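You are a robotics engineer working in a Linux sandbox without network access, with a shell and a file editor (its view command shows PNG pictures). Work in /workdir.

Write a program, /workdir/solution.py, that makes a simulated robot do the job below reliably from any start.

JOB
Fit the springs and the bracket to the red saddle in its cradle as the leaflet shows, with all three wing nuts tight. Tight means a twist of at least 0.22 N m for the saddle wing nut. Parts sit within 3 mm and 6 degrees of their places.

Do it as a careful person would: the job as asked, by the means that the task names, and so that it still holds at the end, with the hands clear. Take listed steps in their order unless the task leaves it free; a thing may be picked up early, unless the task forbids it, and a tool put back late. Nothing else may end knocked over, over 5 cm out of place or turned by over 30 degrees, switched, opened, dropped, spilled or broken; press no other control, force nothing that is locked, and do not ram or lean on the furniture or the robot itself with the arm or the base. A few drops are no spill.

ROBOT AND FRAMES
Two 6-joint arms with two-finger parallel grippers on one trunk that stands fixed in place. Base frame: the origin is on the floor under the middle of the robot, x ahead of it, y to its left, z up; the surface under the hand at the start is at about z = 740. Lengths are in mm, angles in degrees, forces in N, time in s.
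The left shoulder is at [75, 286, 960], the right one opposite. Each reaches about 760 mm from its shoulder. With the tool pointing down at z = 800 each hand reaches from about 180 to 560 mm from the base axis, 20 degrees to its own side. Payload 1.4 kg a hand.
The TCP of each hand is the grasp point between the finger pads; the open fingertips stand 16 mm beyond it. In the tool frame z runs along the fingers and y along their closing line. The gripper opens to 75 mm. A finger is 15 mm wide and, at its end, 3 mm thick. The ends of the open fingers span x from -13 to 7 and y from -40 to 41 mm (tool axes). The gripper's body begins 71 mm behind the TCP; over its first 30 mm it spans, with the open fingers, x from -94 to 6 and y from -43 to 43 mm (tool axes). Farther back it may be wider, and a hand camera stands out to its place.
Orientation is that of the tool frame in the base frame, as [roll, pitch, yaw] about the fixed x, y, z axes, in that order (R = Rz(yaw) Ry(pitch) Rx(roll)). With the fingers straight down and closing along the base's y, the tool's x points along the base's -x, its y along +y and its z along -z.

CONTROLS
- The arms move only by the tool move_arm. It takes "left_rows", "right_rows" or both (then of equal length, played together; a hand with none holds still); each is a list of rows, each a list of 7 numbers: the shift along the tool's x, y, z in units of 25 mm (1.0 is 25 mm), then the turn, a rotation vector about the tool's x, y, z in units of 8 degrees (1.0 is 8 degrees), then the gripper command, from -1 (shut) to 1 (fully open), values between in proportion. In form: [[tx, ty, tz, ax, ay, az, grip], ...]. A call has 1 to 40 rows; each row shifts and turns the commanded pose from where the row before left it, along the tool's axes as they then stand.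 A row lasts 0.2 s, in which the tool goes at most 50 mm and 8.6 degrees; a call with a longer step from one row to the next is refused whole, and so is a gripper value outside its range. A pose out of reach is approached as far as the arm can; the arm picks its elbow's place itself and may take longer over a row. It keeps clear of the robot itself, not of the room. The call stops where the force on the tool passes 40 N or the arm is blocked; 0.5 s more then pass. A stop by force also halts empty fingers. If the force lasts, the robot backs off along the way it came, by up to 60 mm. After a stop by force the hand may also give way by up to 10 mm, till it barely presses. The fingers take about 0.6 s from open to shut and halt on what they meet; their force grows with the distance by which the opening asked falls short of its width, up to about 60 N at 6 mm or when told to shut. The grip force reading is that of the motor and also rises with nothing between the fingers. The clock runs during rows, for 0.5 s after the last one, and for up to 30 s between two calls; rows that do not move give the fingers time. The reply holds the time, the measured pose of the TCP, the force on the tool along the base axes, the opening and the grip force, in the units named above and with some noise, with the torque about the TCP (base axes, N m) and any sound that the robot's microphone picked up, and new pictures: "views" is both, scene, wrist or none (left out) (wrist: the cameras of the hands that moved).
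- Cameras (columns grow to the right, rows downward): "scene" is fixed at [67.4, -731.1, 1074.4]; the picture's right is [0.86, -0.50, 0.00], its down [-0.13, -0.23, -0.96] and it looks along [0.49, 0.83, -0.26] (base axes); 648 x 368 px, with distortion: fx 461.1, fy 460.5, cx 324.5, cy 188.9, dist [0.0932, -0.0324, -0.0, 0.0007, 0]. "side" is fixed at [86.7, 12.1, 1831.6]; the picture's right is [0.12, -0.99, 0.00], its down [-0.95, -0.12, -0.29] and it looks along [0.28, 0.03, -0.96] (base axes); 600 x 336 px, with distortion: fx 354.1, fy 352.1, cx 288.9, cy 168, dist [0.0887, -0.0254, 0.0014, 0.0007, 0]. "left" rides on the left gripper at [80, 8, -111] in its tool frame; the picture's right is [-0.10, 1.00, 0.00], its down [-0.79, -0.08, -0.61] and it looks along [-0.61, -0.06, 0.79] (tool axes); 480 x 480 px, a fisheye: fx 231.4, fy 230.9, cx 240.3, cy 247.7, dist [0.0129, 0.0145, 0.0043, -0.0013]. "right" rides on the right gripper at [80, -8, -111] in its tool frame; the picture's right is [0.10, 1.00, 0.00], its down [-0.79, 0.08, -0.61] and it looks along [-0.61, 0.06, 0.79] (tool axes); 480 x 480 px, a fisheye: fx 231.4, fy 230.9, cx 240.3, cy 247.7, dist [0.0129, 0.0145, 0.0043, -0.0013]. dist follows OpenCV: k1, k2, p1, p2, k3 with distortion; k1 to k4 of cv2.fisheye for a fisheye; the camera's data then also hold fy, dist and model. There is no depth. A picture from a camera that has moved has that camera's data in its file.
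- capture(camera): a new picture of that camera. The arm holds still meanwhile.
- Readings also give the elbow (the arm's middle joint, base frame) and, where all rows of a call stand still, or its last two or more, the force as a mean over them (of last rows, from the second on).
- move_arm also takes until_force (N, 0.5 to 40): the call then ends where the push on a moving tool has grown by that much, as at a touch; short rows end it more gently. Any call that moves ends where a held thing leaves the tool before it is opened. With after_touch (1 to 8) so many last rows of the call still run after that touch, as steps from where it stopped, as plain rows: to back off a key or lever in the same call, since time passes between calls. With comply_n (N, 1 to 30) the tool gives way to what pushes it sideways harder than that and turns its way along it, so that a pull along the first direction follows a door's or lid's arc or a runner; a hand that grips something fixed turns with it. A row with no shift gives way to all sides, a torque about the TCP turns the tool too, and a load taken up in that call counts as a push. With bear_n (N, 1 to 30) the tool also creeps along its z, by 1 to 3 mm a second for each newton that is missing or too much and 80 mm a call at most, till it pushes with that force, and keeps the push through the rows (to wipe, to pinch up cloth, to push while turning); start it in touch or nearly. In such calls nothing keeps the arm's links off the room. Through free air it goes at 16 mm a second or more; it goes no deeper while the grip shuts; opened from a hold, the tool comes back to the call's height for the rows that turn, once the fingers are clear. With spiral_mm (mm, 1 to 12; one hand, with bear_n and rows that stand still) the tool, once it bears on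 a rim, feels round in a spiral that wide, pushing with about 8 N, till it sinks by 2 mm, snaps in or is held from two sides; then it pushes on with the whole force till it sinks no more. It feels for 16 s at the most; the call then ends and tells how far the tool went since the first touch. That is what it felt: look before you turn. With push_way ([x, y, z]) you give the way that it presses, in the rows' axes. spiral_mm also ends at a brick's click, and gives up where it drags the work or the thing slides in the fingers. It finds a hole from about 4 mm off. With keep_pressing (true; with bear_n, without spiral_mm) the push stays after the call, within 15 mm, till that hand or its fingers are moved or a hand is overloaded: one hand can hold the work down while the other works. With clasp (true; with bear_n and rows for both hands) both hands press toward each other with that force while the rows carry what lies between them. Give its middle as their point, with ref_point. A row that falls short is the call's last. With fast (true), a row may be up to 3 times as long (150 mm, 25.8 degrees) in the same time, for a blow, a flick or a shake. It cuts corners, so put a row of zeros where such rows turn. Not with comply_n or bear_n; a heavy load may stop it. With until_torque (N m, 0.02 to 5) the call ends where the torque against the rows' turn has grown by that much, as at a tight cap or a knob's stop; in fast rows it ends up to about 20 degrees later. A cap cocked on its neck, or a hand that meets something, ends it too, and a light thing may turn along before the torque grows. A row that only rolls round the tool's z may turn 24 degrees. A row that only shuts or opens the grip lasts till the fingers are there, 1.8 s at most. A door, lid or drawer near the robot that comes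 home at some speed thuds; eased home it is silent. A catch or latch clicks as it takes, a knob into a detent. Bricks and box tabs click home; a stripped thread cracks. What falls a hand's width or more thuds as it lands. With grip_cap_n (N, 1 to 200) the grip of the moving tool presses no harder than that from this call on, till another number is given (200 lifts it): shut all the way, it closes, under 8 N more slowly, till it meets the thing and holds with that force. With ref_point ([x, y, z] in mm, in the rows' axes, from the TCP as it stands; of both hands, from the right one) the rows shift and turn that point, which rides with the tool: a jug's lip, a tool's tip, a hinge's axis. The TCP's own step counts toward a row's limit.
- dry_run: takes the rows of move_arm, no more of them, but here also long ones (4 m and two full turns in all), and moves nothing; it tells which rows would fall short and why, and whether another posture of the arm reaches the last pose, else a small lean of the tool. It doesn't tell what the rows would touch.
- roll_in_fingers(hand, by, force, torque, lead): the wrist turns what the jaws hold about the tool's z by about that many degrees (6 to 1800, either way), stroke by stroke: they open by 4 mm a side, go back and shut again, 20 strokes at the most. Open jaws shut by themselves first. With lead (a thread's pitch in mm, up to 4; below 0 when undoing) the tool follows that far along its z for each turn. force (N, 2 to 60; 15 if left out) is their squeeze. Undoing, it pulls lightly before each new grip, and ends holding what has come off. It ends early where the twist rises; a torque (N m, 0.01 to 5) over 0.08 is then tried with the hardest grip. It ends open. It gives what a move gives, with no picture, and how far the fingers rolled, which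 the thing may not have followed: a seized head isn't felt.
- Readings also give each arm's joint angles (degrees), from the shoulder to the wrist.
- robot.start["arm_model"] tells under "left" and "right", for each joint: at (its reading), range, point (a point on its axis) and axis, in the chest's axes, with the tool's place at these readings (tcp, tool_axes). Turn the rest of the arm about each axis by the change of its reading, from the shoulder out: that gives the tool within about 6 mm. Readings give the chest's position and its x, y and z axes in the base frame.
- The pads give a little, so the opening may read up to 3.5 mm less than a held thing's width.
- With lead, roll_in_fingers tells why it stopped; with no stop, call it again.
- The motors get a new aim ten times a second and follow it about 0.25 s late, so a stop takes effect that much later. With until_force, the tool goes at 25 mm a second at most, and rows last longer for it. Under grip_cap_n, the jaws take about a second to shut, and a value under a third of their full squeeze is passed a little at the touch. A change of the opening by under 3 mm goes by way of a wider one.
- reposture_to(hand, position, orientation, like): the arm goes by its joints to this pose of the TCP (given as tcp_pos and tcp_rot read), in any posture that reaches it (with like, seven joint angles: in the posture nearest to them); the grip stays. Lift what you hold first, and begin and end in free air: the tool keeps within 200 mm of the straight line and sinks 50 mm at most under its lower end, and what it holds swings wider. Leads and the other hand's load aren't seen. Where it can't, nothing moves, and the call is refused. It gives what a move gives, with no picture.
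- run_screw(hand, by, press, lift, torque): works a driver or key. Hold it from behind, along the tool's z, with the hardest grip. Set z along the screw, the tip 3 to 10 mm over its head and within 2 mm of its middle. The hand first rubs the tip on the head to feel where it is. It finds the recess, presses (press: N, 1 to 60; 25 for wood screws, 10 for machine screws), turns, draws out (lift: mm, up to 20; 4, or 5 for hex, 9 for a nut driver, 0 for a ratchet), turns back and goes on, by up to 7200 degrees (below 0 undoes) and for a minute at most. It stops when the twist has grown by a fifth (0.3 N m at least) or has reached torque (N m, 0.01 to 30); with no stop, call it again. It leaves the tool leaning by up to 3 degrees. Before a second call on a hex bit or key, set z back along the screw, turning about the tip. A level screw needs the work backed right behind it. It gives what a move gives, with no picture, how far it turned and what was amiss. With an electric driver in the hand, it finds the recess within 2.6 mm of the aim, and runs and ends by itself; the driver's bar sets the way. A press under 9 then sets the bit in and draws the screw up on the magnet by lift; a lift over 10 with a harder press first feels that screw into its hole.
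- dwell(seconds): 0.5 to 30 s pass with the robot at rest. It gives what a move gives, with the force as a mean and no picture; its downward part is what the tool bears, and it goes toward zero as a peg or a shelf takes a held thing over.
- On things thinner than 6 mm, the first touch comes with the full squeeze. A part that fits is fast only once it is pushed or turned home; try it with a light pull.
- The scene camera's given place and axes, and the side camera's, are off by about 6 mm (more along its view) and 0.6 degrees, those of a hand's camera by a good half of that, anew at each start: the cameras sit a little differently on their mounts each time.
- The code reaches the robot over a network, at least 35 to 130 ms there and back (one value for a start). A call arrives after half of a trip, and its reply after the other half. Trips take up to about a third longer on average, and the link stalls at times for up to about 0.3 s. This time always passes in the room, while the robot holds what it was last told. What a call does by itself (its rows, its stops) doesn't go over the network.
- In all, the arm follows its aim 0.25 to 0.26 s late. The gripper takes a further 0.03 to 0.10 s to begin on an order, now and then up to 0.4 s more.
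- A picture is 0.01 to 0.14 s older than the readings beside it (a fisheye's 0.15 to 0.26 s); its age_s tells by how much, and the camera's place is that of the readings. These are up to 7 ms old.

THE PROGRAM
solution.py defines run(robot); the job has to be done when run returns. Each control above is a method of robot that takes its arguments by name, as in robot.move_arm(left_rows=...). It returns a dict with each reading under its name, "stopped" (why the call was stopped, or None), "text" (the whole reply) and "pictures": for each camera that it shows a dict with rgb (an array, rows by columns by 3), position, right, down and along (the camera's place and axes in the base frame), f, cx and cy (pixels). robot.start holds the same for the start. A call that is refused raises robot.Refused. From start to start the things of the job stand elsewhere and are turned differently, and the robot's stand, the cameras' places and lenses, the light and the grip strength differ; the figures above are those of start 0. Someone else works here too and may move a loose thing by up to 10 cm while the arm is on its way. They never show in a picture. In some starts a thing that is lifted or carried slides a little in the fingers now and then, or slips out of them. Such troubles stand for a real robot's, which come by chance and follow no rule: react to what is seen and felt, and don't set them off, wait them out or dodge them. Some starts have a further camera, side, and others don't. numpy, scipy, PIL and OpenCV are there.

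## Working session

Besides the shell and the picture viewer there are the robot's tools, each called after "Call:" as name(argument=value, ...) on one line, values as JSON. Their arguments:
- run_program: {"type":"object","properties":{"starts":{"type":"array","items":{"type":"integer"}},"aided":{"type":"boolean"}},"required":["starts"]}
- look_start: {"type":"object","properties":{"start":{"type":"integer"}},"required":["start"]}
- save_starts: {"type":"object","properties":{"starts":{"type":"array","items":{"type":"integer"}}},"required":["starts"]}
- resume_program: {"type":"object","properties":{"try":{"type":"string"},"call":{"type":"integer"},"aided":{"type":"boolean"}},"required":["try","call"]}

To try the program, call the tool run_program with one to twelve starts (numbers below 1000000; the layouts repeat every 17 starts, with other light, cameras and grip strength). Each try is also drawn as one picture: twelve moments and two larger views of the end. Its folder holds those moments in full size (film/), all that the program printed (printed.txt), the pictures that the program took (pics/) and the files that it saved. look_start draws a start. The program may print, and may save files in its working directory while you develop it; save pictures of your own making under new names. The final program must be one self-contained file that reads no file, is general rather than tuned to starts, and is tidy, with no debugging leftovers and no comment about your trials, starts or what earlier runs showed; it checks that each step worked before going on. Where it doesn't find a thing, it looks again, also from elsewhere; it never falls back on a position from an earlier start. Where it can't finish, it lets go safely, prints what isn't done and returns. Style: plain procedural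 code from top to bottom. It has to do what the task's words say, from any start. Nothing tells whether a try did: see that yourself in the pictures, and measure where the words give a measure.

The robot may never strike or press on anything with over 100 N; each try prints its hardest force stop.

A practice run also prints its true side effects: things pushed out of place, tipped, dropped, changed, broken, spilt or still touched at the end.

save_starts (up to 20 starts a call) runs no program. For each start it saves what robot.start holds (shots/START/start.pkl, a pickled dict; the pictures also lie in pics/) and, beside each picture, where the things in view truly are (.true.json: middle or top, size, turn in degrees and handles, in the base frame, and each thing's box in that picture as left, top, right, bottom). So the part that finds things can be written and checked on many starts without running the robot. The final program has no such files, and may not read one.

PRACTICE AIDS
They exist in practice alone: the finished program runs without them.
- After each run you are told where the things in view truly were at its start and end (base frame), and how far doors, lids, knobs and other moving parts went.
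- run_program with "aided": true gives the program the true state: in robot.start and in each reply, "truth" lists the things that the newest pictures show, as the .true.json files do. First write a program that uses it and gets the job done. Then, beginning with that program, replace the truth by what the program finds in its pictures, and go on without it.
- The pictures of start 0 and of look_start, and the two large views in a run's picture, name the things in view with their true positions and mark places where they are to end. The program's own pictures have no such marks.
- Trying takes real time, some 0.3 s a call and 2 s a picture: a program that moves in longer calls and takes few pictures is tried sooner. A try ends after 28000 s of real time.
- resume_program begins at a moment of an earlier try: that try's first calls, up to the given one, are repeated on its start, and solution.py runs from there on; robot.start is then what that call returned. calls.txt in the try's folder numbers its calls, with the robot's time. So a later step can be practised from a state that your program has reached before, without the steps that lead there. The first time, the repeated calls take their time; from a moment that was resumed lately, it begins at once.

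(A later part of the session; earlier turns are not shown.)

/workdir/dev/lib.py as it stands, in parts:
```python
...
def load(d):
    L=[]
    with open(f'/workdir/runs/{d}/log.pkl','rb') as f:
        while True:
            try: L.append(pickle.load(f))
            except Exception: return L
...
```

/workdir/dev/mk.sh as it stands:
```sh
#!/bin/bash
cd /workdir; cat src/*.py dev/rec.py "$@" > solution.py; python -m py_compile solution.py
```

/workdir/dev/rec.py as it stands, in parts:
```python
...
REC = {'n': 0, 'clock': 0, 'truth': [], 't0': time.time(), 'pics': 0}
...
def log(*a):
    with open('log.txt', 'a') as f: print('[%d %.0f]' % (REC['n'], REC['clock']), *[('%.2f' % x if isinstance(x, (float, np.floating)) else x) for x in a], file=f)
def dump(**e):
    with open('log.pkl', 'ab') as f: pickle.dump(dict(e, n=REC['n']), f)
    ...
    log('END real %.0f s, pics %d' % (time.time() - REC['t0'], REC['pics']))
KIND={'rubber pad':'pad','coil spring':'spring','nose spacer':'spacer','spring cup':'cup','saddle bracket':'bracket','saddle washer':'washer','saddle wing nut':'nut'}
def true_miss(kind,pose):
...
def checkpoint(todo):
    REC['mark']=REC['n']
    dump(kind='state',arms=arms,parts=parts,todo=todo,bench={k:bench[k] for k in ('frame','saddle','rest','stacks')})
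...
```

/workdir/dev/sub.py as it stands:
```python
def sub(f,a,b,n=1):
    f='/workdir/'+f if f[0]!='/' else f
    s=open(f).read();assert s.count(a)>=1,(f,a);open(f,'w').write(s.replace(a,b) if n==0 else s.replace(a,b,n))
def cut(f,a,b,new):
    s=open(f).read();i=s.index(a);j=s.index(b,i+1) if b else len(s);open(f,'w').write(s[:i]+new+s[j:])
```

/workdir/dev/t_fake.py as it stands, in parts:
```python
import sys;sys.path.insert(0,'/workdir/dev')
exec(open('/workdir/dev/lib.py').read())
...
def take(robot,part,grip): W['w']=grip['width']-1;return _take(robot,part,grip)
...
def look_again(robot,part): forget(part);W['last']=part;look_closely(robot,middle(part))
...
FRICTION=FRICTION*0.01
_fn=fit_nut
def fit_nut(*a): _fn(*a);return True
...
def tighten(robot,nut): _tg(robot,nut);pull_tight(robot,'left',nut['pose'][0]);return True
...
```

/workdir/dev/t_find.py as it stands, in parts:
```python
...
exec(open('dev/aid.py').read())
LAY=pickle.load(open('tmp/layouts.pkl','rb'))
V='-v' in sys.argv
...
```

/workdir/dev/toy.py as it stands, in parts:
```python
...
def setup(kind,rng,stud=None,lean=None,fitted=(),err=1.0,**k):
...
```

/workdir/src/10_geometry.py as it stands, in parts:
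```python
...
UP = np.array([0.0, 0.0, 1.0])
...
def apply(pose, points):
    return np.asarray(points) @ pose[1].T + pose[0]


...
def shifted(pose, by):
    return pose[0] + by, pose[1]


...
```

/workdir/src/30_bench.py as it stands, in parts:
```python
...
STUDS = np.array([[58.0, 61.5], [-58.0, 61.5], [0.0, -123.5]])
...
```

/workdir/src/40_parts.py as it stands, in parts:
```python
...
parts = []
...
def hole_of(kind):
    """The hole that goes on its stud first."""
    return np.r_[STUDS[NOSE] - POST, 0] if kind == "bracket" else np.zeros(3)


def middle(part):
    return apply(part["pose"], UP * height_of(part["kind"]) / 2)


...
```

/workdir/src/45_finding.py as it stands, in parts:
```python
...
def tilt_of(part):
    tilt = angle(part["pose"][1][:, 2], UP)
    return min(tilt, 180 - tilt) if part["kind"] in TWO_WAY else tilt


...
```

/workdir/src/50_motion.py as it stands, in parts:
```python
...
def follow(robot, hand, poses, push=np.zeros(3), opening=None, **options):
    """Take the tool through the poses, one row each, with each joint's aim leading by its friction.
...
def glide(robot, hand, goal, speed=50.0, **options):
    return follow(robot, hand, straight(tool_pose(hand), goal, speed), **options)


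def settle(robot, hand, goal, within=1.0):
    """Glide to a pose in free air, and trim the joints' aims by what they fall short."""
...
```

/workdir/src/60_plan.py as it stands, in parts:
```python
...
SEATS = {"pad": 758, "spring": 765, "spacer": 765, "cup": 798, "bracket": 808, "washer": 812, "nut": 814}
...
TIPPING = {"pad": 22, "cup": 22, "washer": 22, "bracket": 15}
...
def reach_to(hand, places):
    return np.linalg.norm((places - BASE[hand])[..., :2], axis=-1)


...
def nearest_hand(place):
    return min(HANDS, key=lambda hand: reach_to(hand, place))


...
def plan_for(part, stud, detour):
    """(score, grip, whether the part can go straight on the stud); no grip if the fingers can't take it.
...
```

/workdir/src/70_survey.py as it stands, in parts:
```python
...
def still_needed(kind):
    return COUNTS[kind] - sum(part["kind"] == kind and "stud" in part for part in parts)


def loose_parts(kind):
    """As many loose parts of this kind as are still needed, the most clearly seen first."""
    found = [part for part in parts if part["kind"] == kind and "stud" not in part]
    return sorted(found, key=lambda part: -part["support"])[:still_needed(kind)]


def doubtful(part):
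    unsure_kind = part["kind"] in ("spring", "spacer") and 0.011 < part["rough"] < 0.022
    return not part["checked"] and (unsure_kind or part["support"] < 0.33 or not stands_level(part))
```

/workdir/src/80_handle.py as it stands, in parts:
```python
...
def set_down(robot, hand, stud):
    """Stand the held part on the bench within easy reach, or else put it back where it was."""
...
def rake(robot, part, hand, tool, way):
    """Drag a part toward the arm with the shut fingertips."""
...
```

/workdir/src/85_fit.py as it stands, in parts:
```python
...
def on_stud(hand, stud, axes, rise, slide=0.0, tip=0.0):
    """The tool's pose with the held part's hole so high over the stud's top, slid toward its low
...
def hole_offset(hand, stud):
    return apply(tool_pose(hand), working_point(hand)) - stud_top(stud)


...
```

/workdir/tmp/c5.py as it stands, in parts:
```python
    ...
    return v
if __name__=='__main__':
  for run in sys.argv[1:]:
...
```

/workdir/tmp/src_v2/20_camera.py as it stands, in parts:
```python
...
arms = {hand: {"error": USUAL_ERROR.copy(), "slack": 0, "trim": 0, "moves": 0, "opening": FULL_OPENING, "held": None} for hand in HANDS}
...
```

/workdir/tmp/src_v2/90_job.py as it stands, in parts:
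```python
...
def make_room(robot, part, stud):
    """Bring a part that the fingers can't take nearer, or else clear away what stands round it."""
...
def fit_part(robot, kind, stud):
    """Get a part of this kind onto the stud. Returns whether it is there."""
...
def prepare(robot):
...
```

```bash
cd /workdir && export OMP_NUM_THREADS=1 OPENBLAS_NUM_THREADS=1 && cat > tmp/t.py <<'EOF'
import sys;sys.path.insert(0,'dev')
import toy,lib;from toy import *
kind=sys.argv[1];N=int(sys.argv[2]);ok=0;calls=0;exec(' '.join(sys.argv[4:]),lib.__dict__);V=int(sys.argv[3]);t0=time.time()
def lg(*a): p=W.rel();d=apply(p,hole_of(kind))-[*STUDS[st],822];lo=axes@arms[hand]['held']['threading'][1];LL.append(a[0].strip()+' %s true %s'%(a[1].round(1),(d@np.c_[lo,np.cross(-lo,UP),UP]).round(1)))
lib.log=lg
for seed in range(N):
    rng=np.random.default_rng(seed);LL=[]
    fitted={'pad':(),'spring':('pad',),'spacer':('pad',),'cup':('pad','spring'),'washer':('pad','spring','cup'),'bracket':[('cup',0),('cup',1),('spacer',2)]}[kind]
    W,hand,st,axes=setup(kind,rng,stud=2 if kind=='bracket' else None,fitted=fitted,err=1.4)
    fit={"spring": lib.fit_tube, "spacer": lib.fit_tube, "bracket": lib.fit_bracket}.get(kind, lib.fit_ring)
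    r=fit(W,hand,st,lambda *p:on_stud(hand,st,axes,*p));p=W.rel();d=apply(p,hole_of(kind))-[*STUDS[st],SEATS[kind]]
    good=np.hypot(*d[:2])<2.5 and d[2]<(3 if kind[0] in 'sb' else 817-SEATS[kind]);ok+=good and r;calls+=W.calls
    if not(good and r) and V: print(seed,r,W.info,' | '.join(LL),flush=True)
print(kind,ok,N,calls/N,sys.argv[4:],'%.0fs'%(time.time()-t0))
EOF
python tmp/t.py pad 30 1 > tmp/o1.txt & python tmp/t.py pad 30 1 "LANDING['pad']=3.5" > tmp/o2.txt; wait; cat tmp/o1.txt tmp/o2.txt
```

```text
0 False l st0 r397 lean10 mu0.9 ch1 e[-0.2  1.9 -0.9] q3 86 landed [ 8.4  0.3 -4.5] true [10.5  1.1 -3. ] | level [ 4.4 -0.3 -1.7] true [10.7  1.2  0.2] | sunk [-0.8 -4.3 -2.1] true [10.7  1.1  0.2]
4 False l st2 r457 lean17 mu0.6 ch0 e[-0.  -1.2  1.1] q3 99 landed [ 7.5  0.3 -1.9] true [ 9.  -2.3 -2. ] | level [-8.9 -4.   0.3] true [-5.1 -4.   0.4] | sunk [ 5.5 -7.5 -0.3] true [-5.1 -4.   0.2]
6 False l st1 r315 lean30 mu0.7 ch1 e[-1.5 -1.2  0.5] q3 135 landed [ 7.6  1.8 -2.6] true [ 8.7 -0.5 -2.2] | level [-2.8  1.4 -1.1] true [-0.2 -0.5 -0.7] | sunk [-0.7 -2.5 -1.8] true [-0.2 -0.4 -0.8]
16 False l st1 r413 lean24 mu0.9 ch1 e[-1.3 -0.3  1.6] q3 98 landed [ 7.7  1.2 -1.7] true [ 8.5 -0.4 -2.2] | level [-3.9  0.6  0.6] true [ 0.5 -1.5 -0. ] | sunk [-0.9 -2.8 -0.1] true [ 0.6 -1.5 -0.1]
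17 False l st1 r344 lean21 mu0.4 ch1 e[-2.8  2.6  0.8] q3 140 landed [ 7.2  0.1 -1.7] true [ 7.2  3.4 -1.6] | level [-19.3   4.5  -4. ] true [-18.8   6.9  -4.3]
18 False l st0 r461 lean26 mu0.4 ch1 e[-0.4  1.5  0.7] q3 110 landed [ 8.3  0.8 -2.5] true [ 9.   2.4 -2.3] | level [-19.9   1.9  -4.7] true [-19.7   3.5  -4.7]
21 False l st0 r400 lean24 mu0.6 ch0 e[-2.2  2.2  1.4] q3 127 landed [ 6.9 -0.5 -1.2] true [ 7.8  2.5 -1.6] | level [-19.    4.6  -3.4] true [-18.5   7.3  -4.1]
24 False l st0 r443 lean20 mu0.8 ch1 e[ 1.  -1.8  1.4] q3 110 landed [ 7.9 -1.7 -1.9] true [ 8.9 -3.4 -2.2] | level [-2.   0.3  0.4] true [ 1.5 -2.9  0. ] | sunk [ 1.1 -0.  -0.3] true [ 1.5 -2.9  0. ]
25 False l st1 r351 lean7 mu0.4 ch0 e[-0.8  3.1  2.7] q3 97 landed [ 7.7 -0.3  0.6] true [ 6.2 -3.1 -1. ] | level [-5.8 -1.1  2.1] true [-4.4 -4.4  0.4] | sunk [-2.4 -4.7  1.3] true [-4.4 -4.4  0.3]
28 False l st2 r475 lean12 mu0.9 ch0 e[-1.7  0.6 -0.6] q3 58 landed [ 7.1 -0.1 -3.2] true [ 8.   1.  -1.7] | level [-3.8  2.4 -1.5] true [0.6 1.  0.1] | sunk [ 3.7  0.9 -1.8] true [0.6 1.  0.1]
29 False l st1 r296 lean1 mu0.7 ch0 e[-0.1  0.8 -0.9] q3 115 landed [ 8.2 -1.6 -2.9] true [ 7.9 -2.  -1.5] | level [ 0.5 -1.  -1.3] true [ 3.7 -2.1  0.2] | sunk [ 1.4  1.2 -2. ] true [ 3.6 -2.1  0.2]
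pad 19 30 7.233333333333333 [] 11s
4 False l st2 r457 lean17 mu0.6 ch0 e[-0.  -1.2  1.1] q3 99 landed [ 3.1  0.2 -0.5] true [ 4.6 -2.3 -0.5] | level [-11.4  -3.8   0.7] true [-8.1 -4.   0.6]
12 False l st0 r415 lean8 mu0.6 ch0 e[-1.8 -0.2  1.4] q3 84 landed [3.3 0.3 0.1] true [ 3.8  2.3 -0.1] | level [-9.4  0.5  0.6] true [-6.8  3.4  0. ] | sunk [ 1.6  8.3 -0.3] true [-6.7  3.5 -0. ]
16 False l st1 r413 lean24 mu0.9 ch1 e[-1.3 -0.3  1.6] q3 98 landed [ 4.   0.1 -0.4] true [ 4.5 -1.3 -1. ] | level [-4.7  1.1  0.5] true [-0.3 -1.1 -0.2] | sunk [-1.5 -3.6 -0.2] true [-0.2 -1.  -0.2]
17 False l st1 r344 lean21 mu0.4 ch1 e[-2.8  2.6  0.8] q3 140 landed [1.5 0.1 0.3] true [2.2 3.7 0.4] | level [-18.4   4.6  -1.8] true [-18.6   7.   -2.1]
21 False l st0 r400 lean24 mu0.6 ch0 e[-2.2  2.2  1.4] q3 127 landed [2.2 0.1 0.6] true [3.6 3.7 0.2] | level [-18.8   3.5  -1.7] true [-18.6   6.9  -2.5]
24 False l st0 r443 lean20 mu0.8 ch1 e[ 1.  -1.8  1.4] q3 110 landed [ 3.2 -1.6 -0.1] true [ 4.1 -3.7 -0.3] | level [-3.1  2.5  0.5] true [-0.4 -1.2 -0. ] | sunk [ 3.2 -1.4 -0.4] true [-0.4 -1.1 -0. ]
25 False l st1 r351 lean7 mu0.4 ch0 e[-0.8  3.1  2.7] q3 97 landed [4.1 0.1 2.1] true [ 2.3 -2.5  0.5] | level [-1.4  0.7  2. ] true [ 0.8 -2.   0. ] | sunk [-0.7  0.3  1.1] true [ 0.8 -2.   0. ]
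pad 23 30 7.633333333333334 ["LANDING['pad']=3.5"] 13s
```

```bash
cd /workdir && python - <<'EOF'
import re,glob,collections
S=collections.defaultdict(list)
for f in sorted(glob.glob('runs/013*/log.txt')):
    k=None
    for l in open(f):
        m=re.search(r'PUT ON (\w+)',l)
        if m: k=m[1];n=1
        elif 'RETRY' in l: n+=1
        elif '] FITTED' in l: S[k].append(n)
        elif 'SET DOWN' in l and k and n>1: S[k].append(-n);k=None
for k in S: print(k,S[k])
EOF
grep -h -B3 "RETRY" runs/013*/log.txt | grep "landed\|level\|sunk" | cut -c1-90 | head -50
```

```text
pad [1, 1, 1, 6, 2, -7, -7, -7, 1, 1, 1, 1, 1, 1, 1, 1, 1, 1, -7, -7, -7, 1, 1, 3, -3, 2, -2, 1, 1, 2, 1, 4, -4, 1, 1, 1]
spring [1, 1, 2, -2, 2, 1, 1, 3, 1, 2, 1, 1, 1]
spacer [2, -7, 2, 1, 1]
cup [1, 1, 1, 1, 3, -3, 1]
bracket [1, 1, 1]
washer [1, 1, 1, 1, 1, 2, 1, 1, 1]
nut [1, 2, 3, 2]
[82 208]   landed [ 4.04  0.85 -2.44] [-0.2  0.5  0.5] trim [-0.03  0.12 -0.25 -0.01  0.08
[83 212]   level [-14.31   0.33  -2.38] [-4.4  1.7  1.3]
[90 222]   landed [ 2.89 -0.2  -0.5 ] [0.1 0.8 0.8] trim [-0.03  0.22 -0.51  0.    0.07  0
[91 227]   level [-11.12   0.15  -3.18] [-3.7  1.9 -0.4]
[99 238]   landed [ 0.69 -0.41 -2.95] [-1.1 -0.4  2.2] trim [ 0.07  0.42 -0.48  0.1   0.04
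[100 242]   level [-22.66  -3.33  -3.97] [-1.3  0.5  0.1]
[108 253]   landed [ 4.21 -2.45 -1.53] [ 0.  -0.2  0.8] trim [-0.04  0.26 -0.7   0.2   0.0
[109 258]   level [-12.64  -2.27  -1.91] [-0.1  0.4  0.4]
[116 267]   landed [ 5.08  0.69 -0.21] [0.5 0.8 0.7] trim [-0.03  0.3  -0.67 -0.08  0.04  
[117 272]   level [-9.54  1.   -1.89] [-2.5  1.2  0.4]
[118 274]   sunk [ 8.32 -4.09 -2.43] [-1.5  1.3  2.5]
[155 349]   landed [ 4.02  0.86 -1.29] [0.1 0.3 0.6] trim [ 0.12 -0.19  0.11 -0.11 -0.01  
[156 354]   level [-9.73  0.31 -0.76] [-1.9 -3.2  0. ]
[157 356]   sunk [ 8.29  4.63 -1.23] [-0.9 -1.9  2.9]
[205 458]   landed [ 2.94  0.52 -0.61] [-0.6 -0.3  0.2] trim [-0.08 -0.37 -0.1  -0.01 -0.1
[206 463]   level [-3.94 -1.18 -0.18] [-3.9 -1.9  1.1]
[207 465]   sunk [ 1.41  3.04 -1.28] [-3.4 -1.4  2.6]
[214 475]   landed [ 0.6   1.8  -0.11] [-1.3  0.6  4.1] trim [-0.15 -0.22  0.   -0.1  -0.1
[215 480]   level [-3.11  0.02 -0.53] [-1.7 -1.3  2.7]
[216 482]   sunk [ 1.98  1.8  -1.81] [-1.6 -0.2  3. ]
[225 494]   landed [ 2.97 -2.   -1.14] [-0.4 -1.5  1.4] trim [-0.15 -0.24 -0.06  0.3  -0.2
[226 498]   level [-7.74  0.18 -0.14] [-2.8 -2.1  3.1]
[227 500]   sunk [ 2.52  4.52 -0.92] [-2.2 -0.9  3.3]
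[247 538]   landed [ 4.19  1.92 -1.62] [ 0.1 -1.1  1.7] trim [-0.31 -0.21 -0.55  0.59 -0.1
[248 543]   level [-8.09  1.64  0.23] [-2.9 -2.   2. ]
[249 545]   sunk [ 6.84  4.86 -0.2 ] [-1.6 -0.5  3.1]
[275 589]   landed [ 2.95  0.18 -0.56] [-0.8 -0.2 -0.2] trim [-0.1  -0.33 -0.1   0.08  0.0
[276 594]   level [-13.58   2.03  -2.99] [-2.6 -2.1 -0.8]
[283 603]   landed [ 3.71  0.36 -1.83] [ 0.  -0.2  0.2] trim [-0.1  -0.35  0.23 -0.22  0.0
[284 608]   level [-12.74   0.63  -3.56] [-3.  -1.1 -0.1]
[292 618]   landed [ 1.38  1.85 -2.72] [-0.2 -0.6  0.5] trim [ 0.03 -0.27  0.33 -0.25  0.1
[293 622]   level [-25.01   1.8   -3.81] [1.4 0.7 0.3]
[301 633]   landed [ 0.87 -1.96 -1.88] [0.7 0.3 1.4] trim [ 0.21 -0.24  0.08 -0.16  0.23  
[302 638]   level [-24.79  -4.13  -3.5 ] [0.1 0.8 0.3]
[310 648]   landed [ 4.85 -1.94 -2.17] [-0.5 -0.8  0.4] trim [-0.02 -0.27  0.14 -0.18  0.0
[311 653]   level [-13.07  -0.9   -3.1 ] [-3.2 -2.   0.9]
[319 663]   landed [ 4.64  1.48 -1.71] [-0.6 -0.2 -0.2] trim [-0.12 -0.37  0.33 -0.29 -0.0
[320 668]   level [-14.77   2.11  -2.28] [-1.6 -1.3  0.5]
[349 714]   landed [ 3.53 -0.33  0.06] [-1.4  0.2  0.5] trim [ 0.09 -0.41 -0.07  0.09  0.0
[350 719]   level [-10.98  -1.87  -2.69] [-2.4 -1.6 -0.5]
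[357 728]   landed [ 2.97  0.19 -1.42] [-0.3  0.1  0.4] trim [ 0.13 -0.27 -0.1  -0.02  0.2
[358 733]   level [-13.66  -2.17  -2.52] [-3.1 -1.7  0.1]
[365 742]   landed [ 1.03  0.1  -0.94] [0.4 0.  0.8] trim [ 0.01  0.01 -0.35  0.25  0.05 -
[366 747]   level [-14.53  -0.13  -3.02] [-3.9 -1.6  0.9]
[373 757]   landed [ 2.52 -2.42 -3.41] [0.3 0.2 0.3] trim [ 0.09  0.13 -0.33  0.01  0.1  -
[374 762]   level [-18.22  -4.98  -1.86] [-0.7  0.3  1.4]
[381 771]   landed [ 6.58 -1.25 -2.33] [-0.7  0.3 -0.1] trim [-0.02 -0.17 -0.36  0.13  0.0
[382 776]   level [10.77 -2.47 -7.36] [-1.8 -0.1  0.9]
[389 786]   landed [3.88 1.7  0.45] [0.5 0.1 0.3] trim [-0.09 -0.27 -0.15 -0.2   0.1  -0.0
[390 791]   level [-12.24   1.87  -2.15] [-3.1 -2.  -0.2]
```

```bash
cd /workdir && export OMP_NUM_THREADS=1 OPENBLAS_NUM_THREADS=1 && cat > dev/ringopt.py <<'EOF'
# cross-entropy search of the ring-catching move in my contact model
import sys;sys.path.insert(0,'/workdir/dev')
import toy,lib;from toy import *
P=dict(theta=(24,5,12,32),beside=(6,1.5,2,9),land=(5,1.5,2,9),press=(1.3,.8,-.5,3.5),pull0=(1,.8,0,3),pull=(4,.6,2,4.8),amp=(2,.6,.5,3.5),period=(4.5,1.2,2.5,8),n1=(22,5,8,28),
       amp1=(1.5,.6,0,3),n2=(9,3,4,12),amp2=(.8,.6,0,2.5),pull2=(2.5,1,0,4.5),deep=(4,2,-1,8),over=(0,.1,-.15,.3),pull3=(1,.8,0,3),press2=(1.3,.8,-.5,3))
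def make(p):
    def catch_stud(robot, hand, stud, at, depth, tip=0.0):
        beside = p['beside']
        settle(robot, hand, at(11, beside, 1), 3)
        settle(robot, hand, at(6, beside, 1), 1.2)
        glide(robot, hand, at(-p['land'], beside, 1), 15)
        landed, back = max(hole_offset(hand, stud)[2], -5), at(0)[0] - at(0, 1)[0]
        n1,n2=int(round(p['n1'])),int(round(p['n2']));k=np.arange(n1+n2);knots=[0,n1,n1+n2-2,n1+n2-1];f=lambda *v:np.interp(k,knots,v)
        poses=[at(*x) for x in zip(landed-2-f(0,0,p['deep'],p['deep']),f(beside,0,0,0),f(1,1,tip-p['over'],tip-p['over']))]
        pushes=np.outer(f(p['pull0'],p['pull'],p['pull2'],p['pull3']),back)+np.outer(f(p['amp'],p['amp1'],p['amp2'],0)*np.sin(2*np.pi*k/p['period']),np.cross(UP,back))-np.outer(f(p['press'],p['press'],p['press2'],p['press2']),UP)
        follow(robot, hand, poses, pushes)
        if np.linalg.norm(hole_offset(hand, stud)[:2]) > 10: return False
        glide(robot, hand, shifted(at(-depth, 0, tip), hole_offset(hand, stud) * [0.5, 0.5, 0]), 15, push=-UP)
        return hole_offset(hand, stud)[2] < -5.5
    return catch_stud
def trial(p,seed,kind=None,err=1.6):
    rng=np.random.default_rng(seed);kind=kind or ['pad','pad','cup','washer'][seed%4];lib.TIPPING[kind]=p['theta'] if p else lib.TIPPING[kind]
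    W,hand,st,axes=setup(kind,rng,fitted=(),err=err,mu=rng.uniform(*((.5,1.1) if kind=='pad' else (.25,.9))))
    (make(p) if p else lib.catch_stud)(W,hand,st,lambda *a:on_stud(hand,st,axes,*a),13);d=W.rel()[0]-[*STUDS[st],822]
    return np.hypot(*d[:2])<2 and d[2]<-2.5
if __name__=='__main__':
    A=np.array(list(P.values()),float);m,s=A[:,0],A[:,1];rng=np.random.default_rng(1);seed=1000
    for it in range(40):
        X=np.clip(m+s*rng.normal(size=(300,len(m))),A[:,2],A[:,3]);y=np.array([trial(dict(zip(P,x)),seed+i//2) for i,x in enumerate(X)],float);seed+=150
        pickle.dump((X,y),open('/workdir/tmp/ringopt.pkl','ab'))
        a=y-np.repeat(y.reshape(-1,2).mean(1),2);m=np.clip(m+18*(a@(X-m))/len(y),A[:,2],A[:,3]);s=s*.97
        print(it,'%.2f'%y.mean(),' '.join('%s=%.2f'%kv for kv in zip(P,m)),flush=True)
EOF
cat > dev/e6.py <<'EOF'
import os
LIMIT, STEP_LIMIT = 1900, 10**6
def main(robot):
    n=int(''.join(c for c in os.getcwd().split('start')[-1] if c.isdigit()) or 0)
    if not prepare(robot): return
    checkpoint([])
    def nut():
        stud=n%3
        if fit_part(robot,'nut',stud): tighten(robot,parts[-1])
    if n%17 in (5,7,2,15): nut()
    for kind in ('pad','spring','spacer','cup','washer','nut'):
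        for attempt in range(9):
            for part in [part for part in parts if "stud" not in part and doubtful(part)]:
                if (part["kind"] == kind or {kind, part["kind"]} == {"spring", "spacer"}) and any(p is part for p in parts): look_again(robot, part)
            plans=[(*plan_for(part,1,30),part) for part in loose_parts(kind)]
            hard=[p for p in plans if not p[2]]
            if not hard:
                log('DONE',kind,len(plans),'of',still_needed(kind));break
            score,grip,direct,part=max(hard,key=lambda p:p[0])
            log('PLAN', kind, middle(part), 'r',reach_to(nearest_hand(middle(part)),middle(part)),'tilt', tilt_of(part), *([grip['hand'], 'grip', grip['score'], 'lean', np.degrees(np.arcsin(-grip['tool'][1][2, 0])), 'w', grip['width'], score] if grip else []))
            if grip is None: make_room(robot,part,1)
            elif take(robot,part,grip): set_down(robot,grip['hand'],1)
        checkpoint([])
    if n%17 not in (5,7,2,15): nut()
EOF
python dev/t_fake.py 2>&1 | tail -5; grep -c . tmp/log.txt; grep "Trace\|Error\|LEFT\|END\|TIGHT" tmp/log.txt; grep -h -m3 "" runs/013_start210/printed.txt; ls runs/013_start210 | head -20
```

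```text
Not done: pad on stud 3, spring on stud 1, spring on stud 2, spacer on stud 3, cup on stud 1, cup on stud 2, bracket on stud 3, washer on stud 1, washer on stud 2, washer on stud 3, nut on stud 1, nut on stud 2, nut on stud 3
152
[241 0] LEFT 13
[241 0] END real 513 s, pics 77
calls.txt
film
film.png
log.pkl
log.txt
pics
printed.txt
solution.py
```

```bash
cd /workdir; grep "PLAN\|RAKE\|SEARCH\|CLEAR\|PUT\|SET" tmp/log.txt | cut -c1-200; grep -n getcwd dev/*.py | cut -c1-160
```

```text
[2 0] PLAN pad 0 [316.09  11.53 746.5 ] tilt 0.00 left grip 9.26 lean 5.00 w 32 True 13.78
[12 0] PUT ON pad 0 4.54 [-9.7  46.54 71.44 60.75  5.12 96.  ]
[30 0] PLAN pad 1 [553.94 -78.79 755.5 ] tilt 0.00 left grip 7.89 lean 32.50 w 32 True 11.44
[45 0] PUT ON pad 1 3.56 [  0.92  16.74 120.69  28.97  30.72  68.31]
[62 0] PLAN pad 2 [738.66 -82.65 746.5 ] tilt 0.00
[62 0] CLEAR spacer [634.1  -63.14 770.5 ]
[75 0] SET DOWN spacer [ 348.03 -116.5   787.95] [ 22.56  19.19 137.13  -3.02 -31.82 -45.97]
[91 0] PLAN pad 2 [738.66 -82.65 746.5 ] tilt 0.00
[91 0] RAKE pad [738.66 -82.65 746.5 ] [  14.72   83.54   40.33    5.73  -27.38 -111.6 ] [10.08 11.1   4.04] tilt 55.00
[102 0] SEARCH pad
[147 0] SEARCH pad
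[195 0] SEARCH pad
dev/e6.py:4:    n=int(''.join(c for c in os.getcwd().split('start')[-1] if c.isdigit()) or 0)
```

```bash
cd /workdir && export OMP_NUM_THREADS=1 OPENBLAS_NUM_THREADS=1 && python - <<'EOF'
import pickle
L=pickle.load(open('tmp/layouts.pkl','rb'));print(type(L),[t for t in L[0] if 'saddle' in t['name']][:1])
B={k:[t['centre'][:2] for t in L[k] if t['name']=='saddle bracket'][0] for k in range(17)}
print(B)
import sys;sys.path.insert(0,'dev')
from sub import sub,cut
cut('dev/e6.py','    n=int(','    checkpoint([])',"""    if not prepare(robot): return
    B=%r
    n=min(B,key=lambda k:np.linalg.norm(np.array(B[k])-[t['centre'][:2] for t in REC['truth'] if t['name']=='saddle bracket'][0]));log('LAYOUT',n)
"""%B)
sub('dev/t_fake.py',"_fn=fit_nut","_rk=rake\ndef rake(robot,part,hand,tool,way): W['last']=dict(part,pose=shifted(part['pose'],50*way));_rk(robot,part,hand,tool,way)\n_fn=fit_nut")
EOF
timeout 400 python dev/t_fake.py 007_start38 2>&1 | tail -5; grep "Trace\|Error\|LEFT\|END\|TIGHT" tmp/log.txt; grep stroke tmp/log.txt | head -5
```

```text
<class 'dict'> [{'name': 'saddle washer', 'centre': [409.0, -56.0, 758.0], 'size': [22.0, 22.0, 2.0], 'yaw': -77.0, 'tilt': 0, 'foot_top_z': [757.0, 759.0], 'box': [185, 214, 196, 224]}]
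{0: [487.0, 528.0], 1: [444.0, 466.0], 2: [578.0, 414.0], 3: [464.0, 495.0], 4: [431.0, 471.0], 5: [413.0, 486.0], 6: [423.0, 497.0], 7: [400.0, 553.0], 8: [596.0, 503.0], 9: [471.0, 446.0], 10: [400.0, 598.0], 11: [484.0, 554.0], 12: [461.0, 347.0], 13: [474.0, 455.0], 14: [416.0, 566.0], 15: [516.0, 515.0], 16: [388.0, 459.0]}
[505 0] TIGHTEN 0 ('left', 25, -60.965795761446515, 29.034204238553485)
[710 0] END real 82 s, pics 79
[509 0]   stroke 0 w 16.00 16.00 askew -82.82 by 93.90 short -0.11 turns 0.46 [-0.12 -1.42  0.23] [0 0 0] 0
[513 0]   stroke 1 w 16.00 16.00 askew 89.89 by 90.11 short -0.11 turns 0.71 [0.19 1.27 0.27] [0 0 0] 0
[517 0]   stroke 2 w 16.00 16.00 askew 89.89 by 90.11 short -0.11 turns 0.96 [0.19 1.27 0.27] [0 0 0] 0
[521 0]   stroke 3 w 16.00 16.00 askew 89.89 by 90.11 short -0.11 turns 1.21 [0.19 1.27 0.27] [0 0 0] 0
[525 0]   stroke 4 w 16.00 16.00 askew 89.89 by 90.11 short -0.11 turns 1.46 [0.19 1.27 0.27] [0 0 0] 0
```

```bash
cd /workdir && export OMP_NUM_THREADS=1 OPENBLAS_NUM_THREADS=1 && dev/mk.sh dev/e6.py && rm -f tmp/ringopt.pkl && (setsid nohup nice -n 19 python dev/ringopt.py > tmp/ringopt.txt 2>&1 &) ; sleep 20; cat tmp/ringopt.txt; free -m; df -h /workdir | tail -1
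```

```text
bash: line 243: setsid: command not found
               total        used        free      shared  buff/cache   available
Mem:            3984         355        3365          13         500        3629
Swap:              0           0           0
/dev/vda        252G  7.4G   74G  10% /
```

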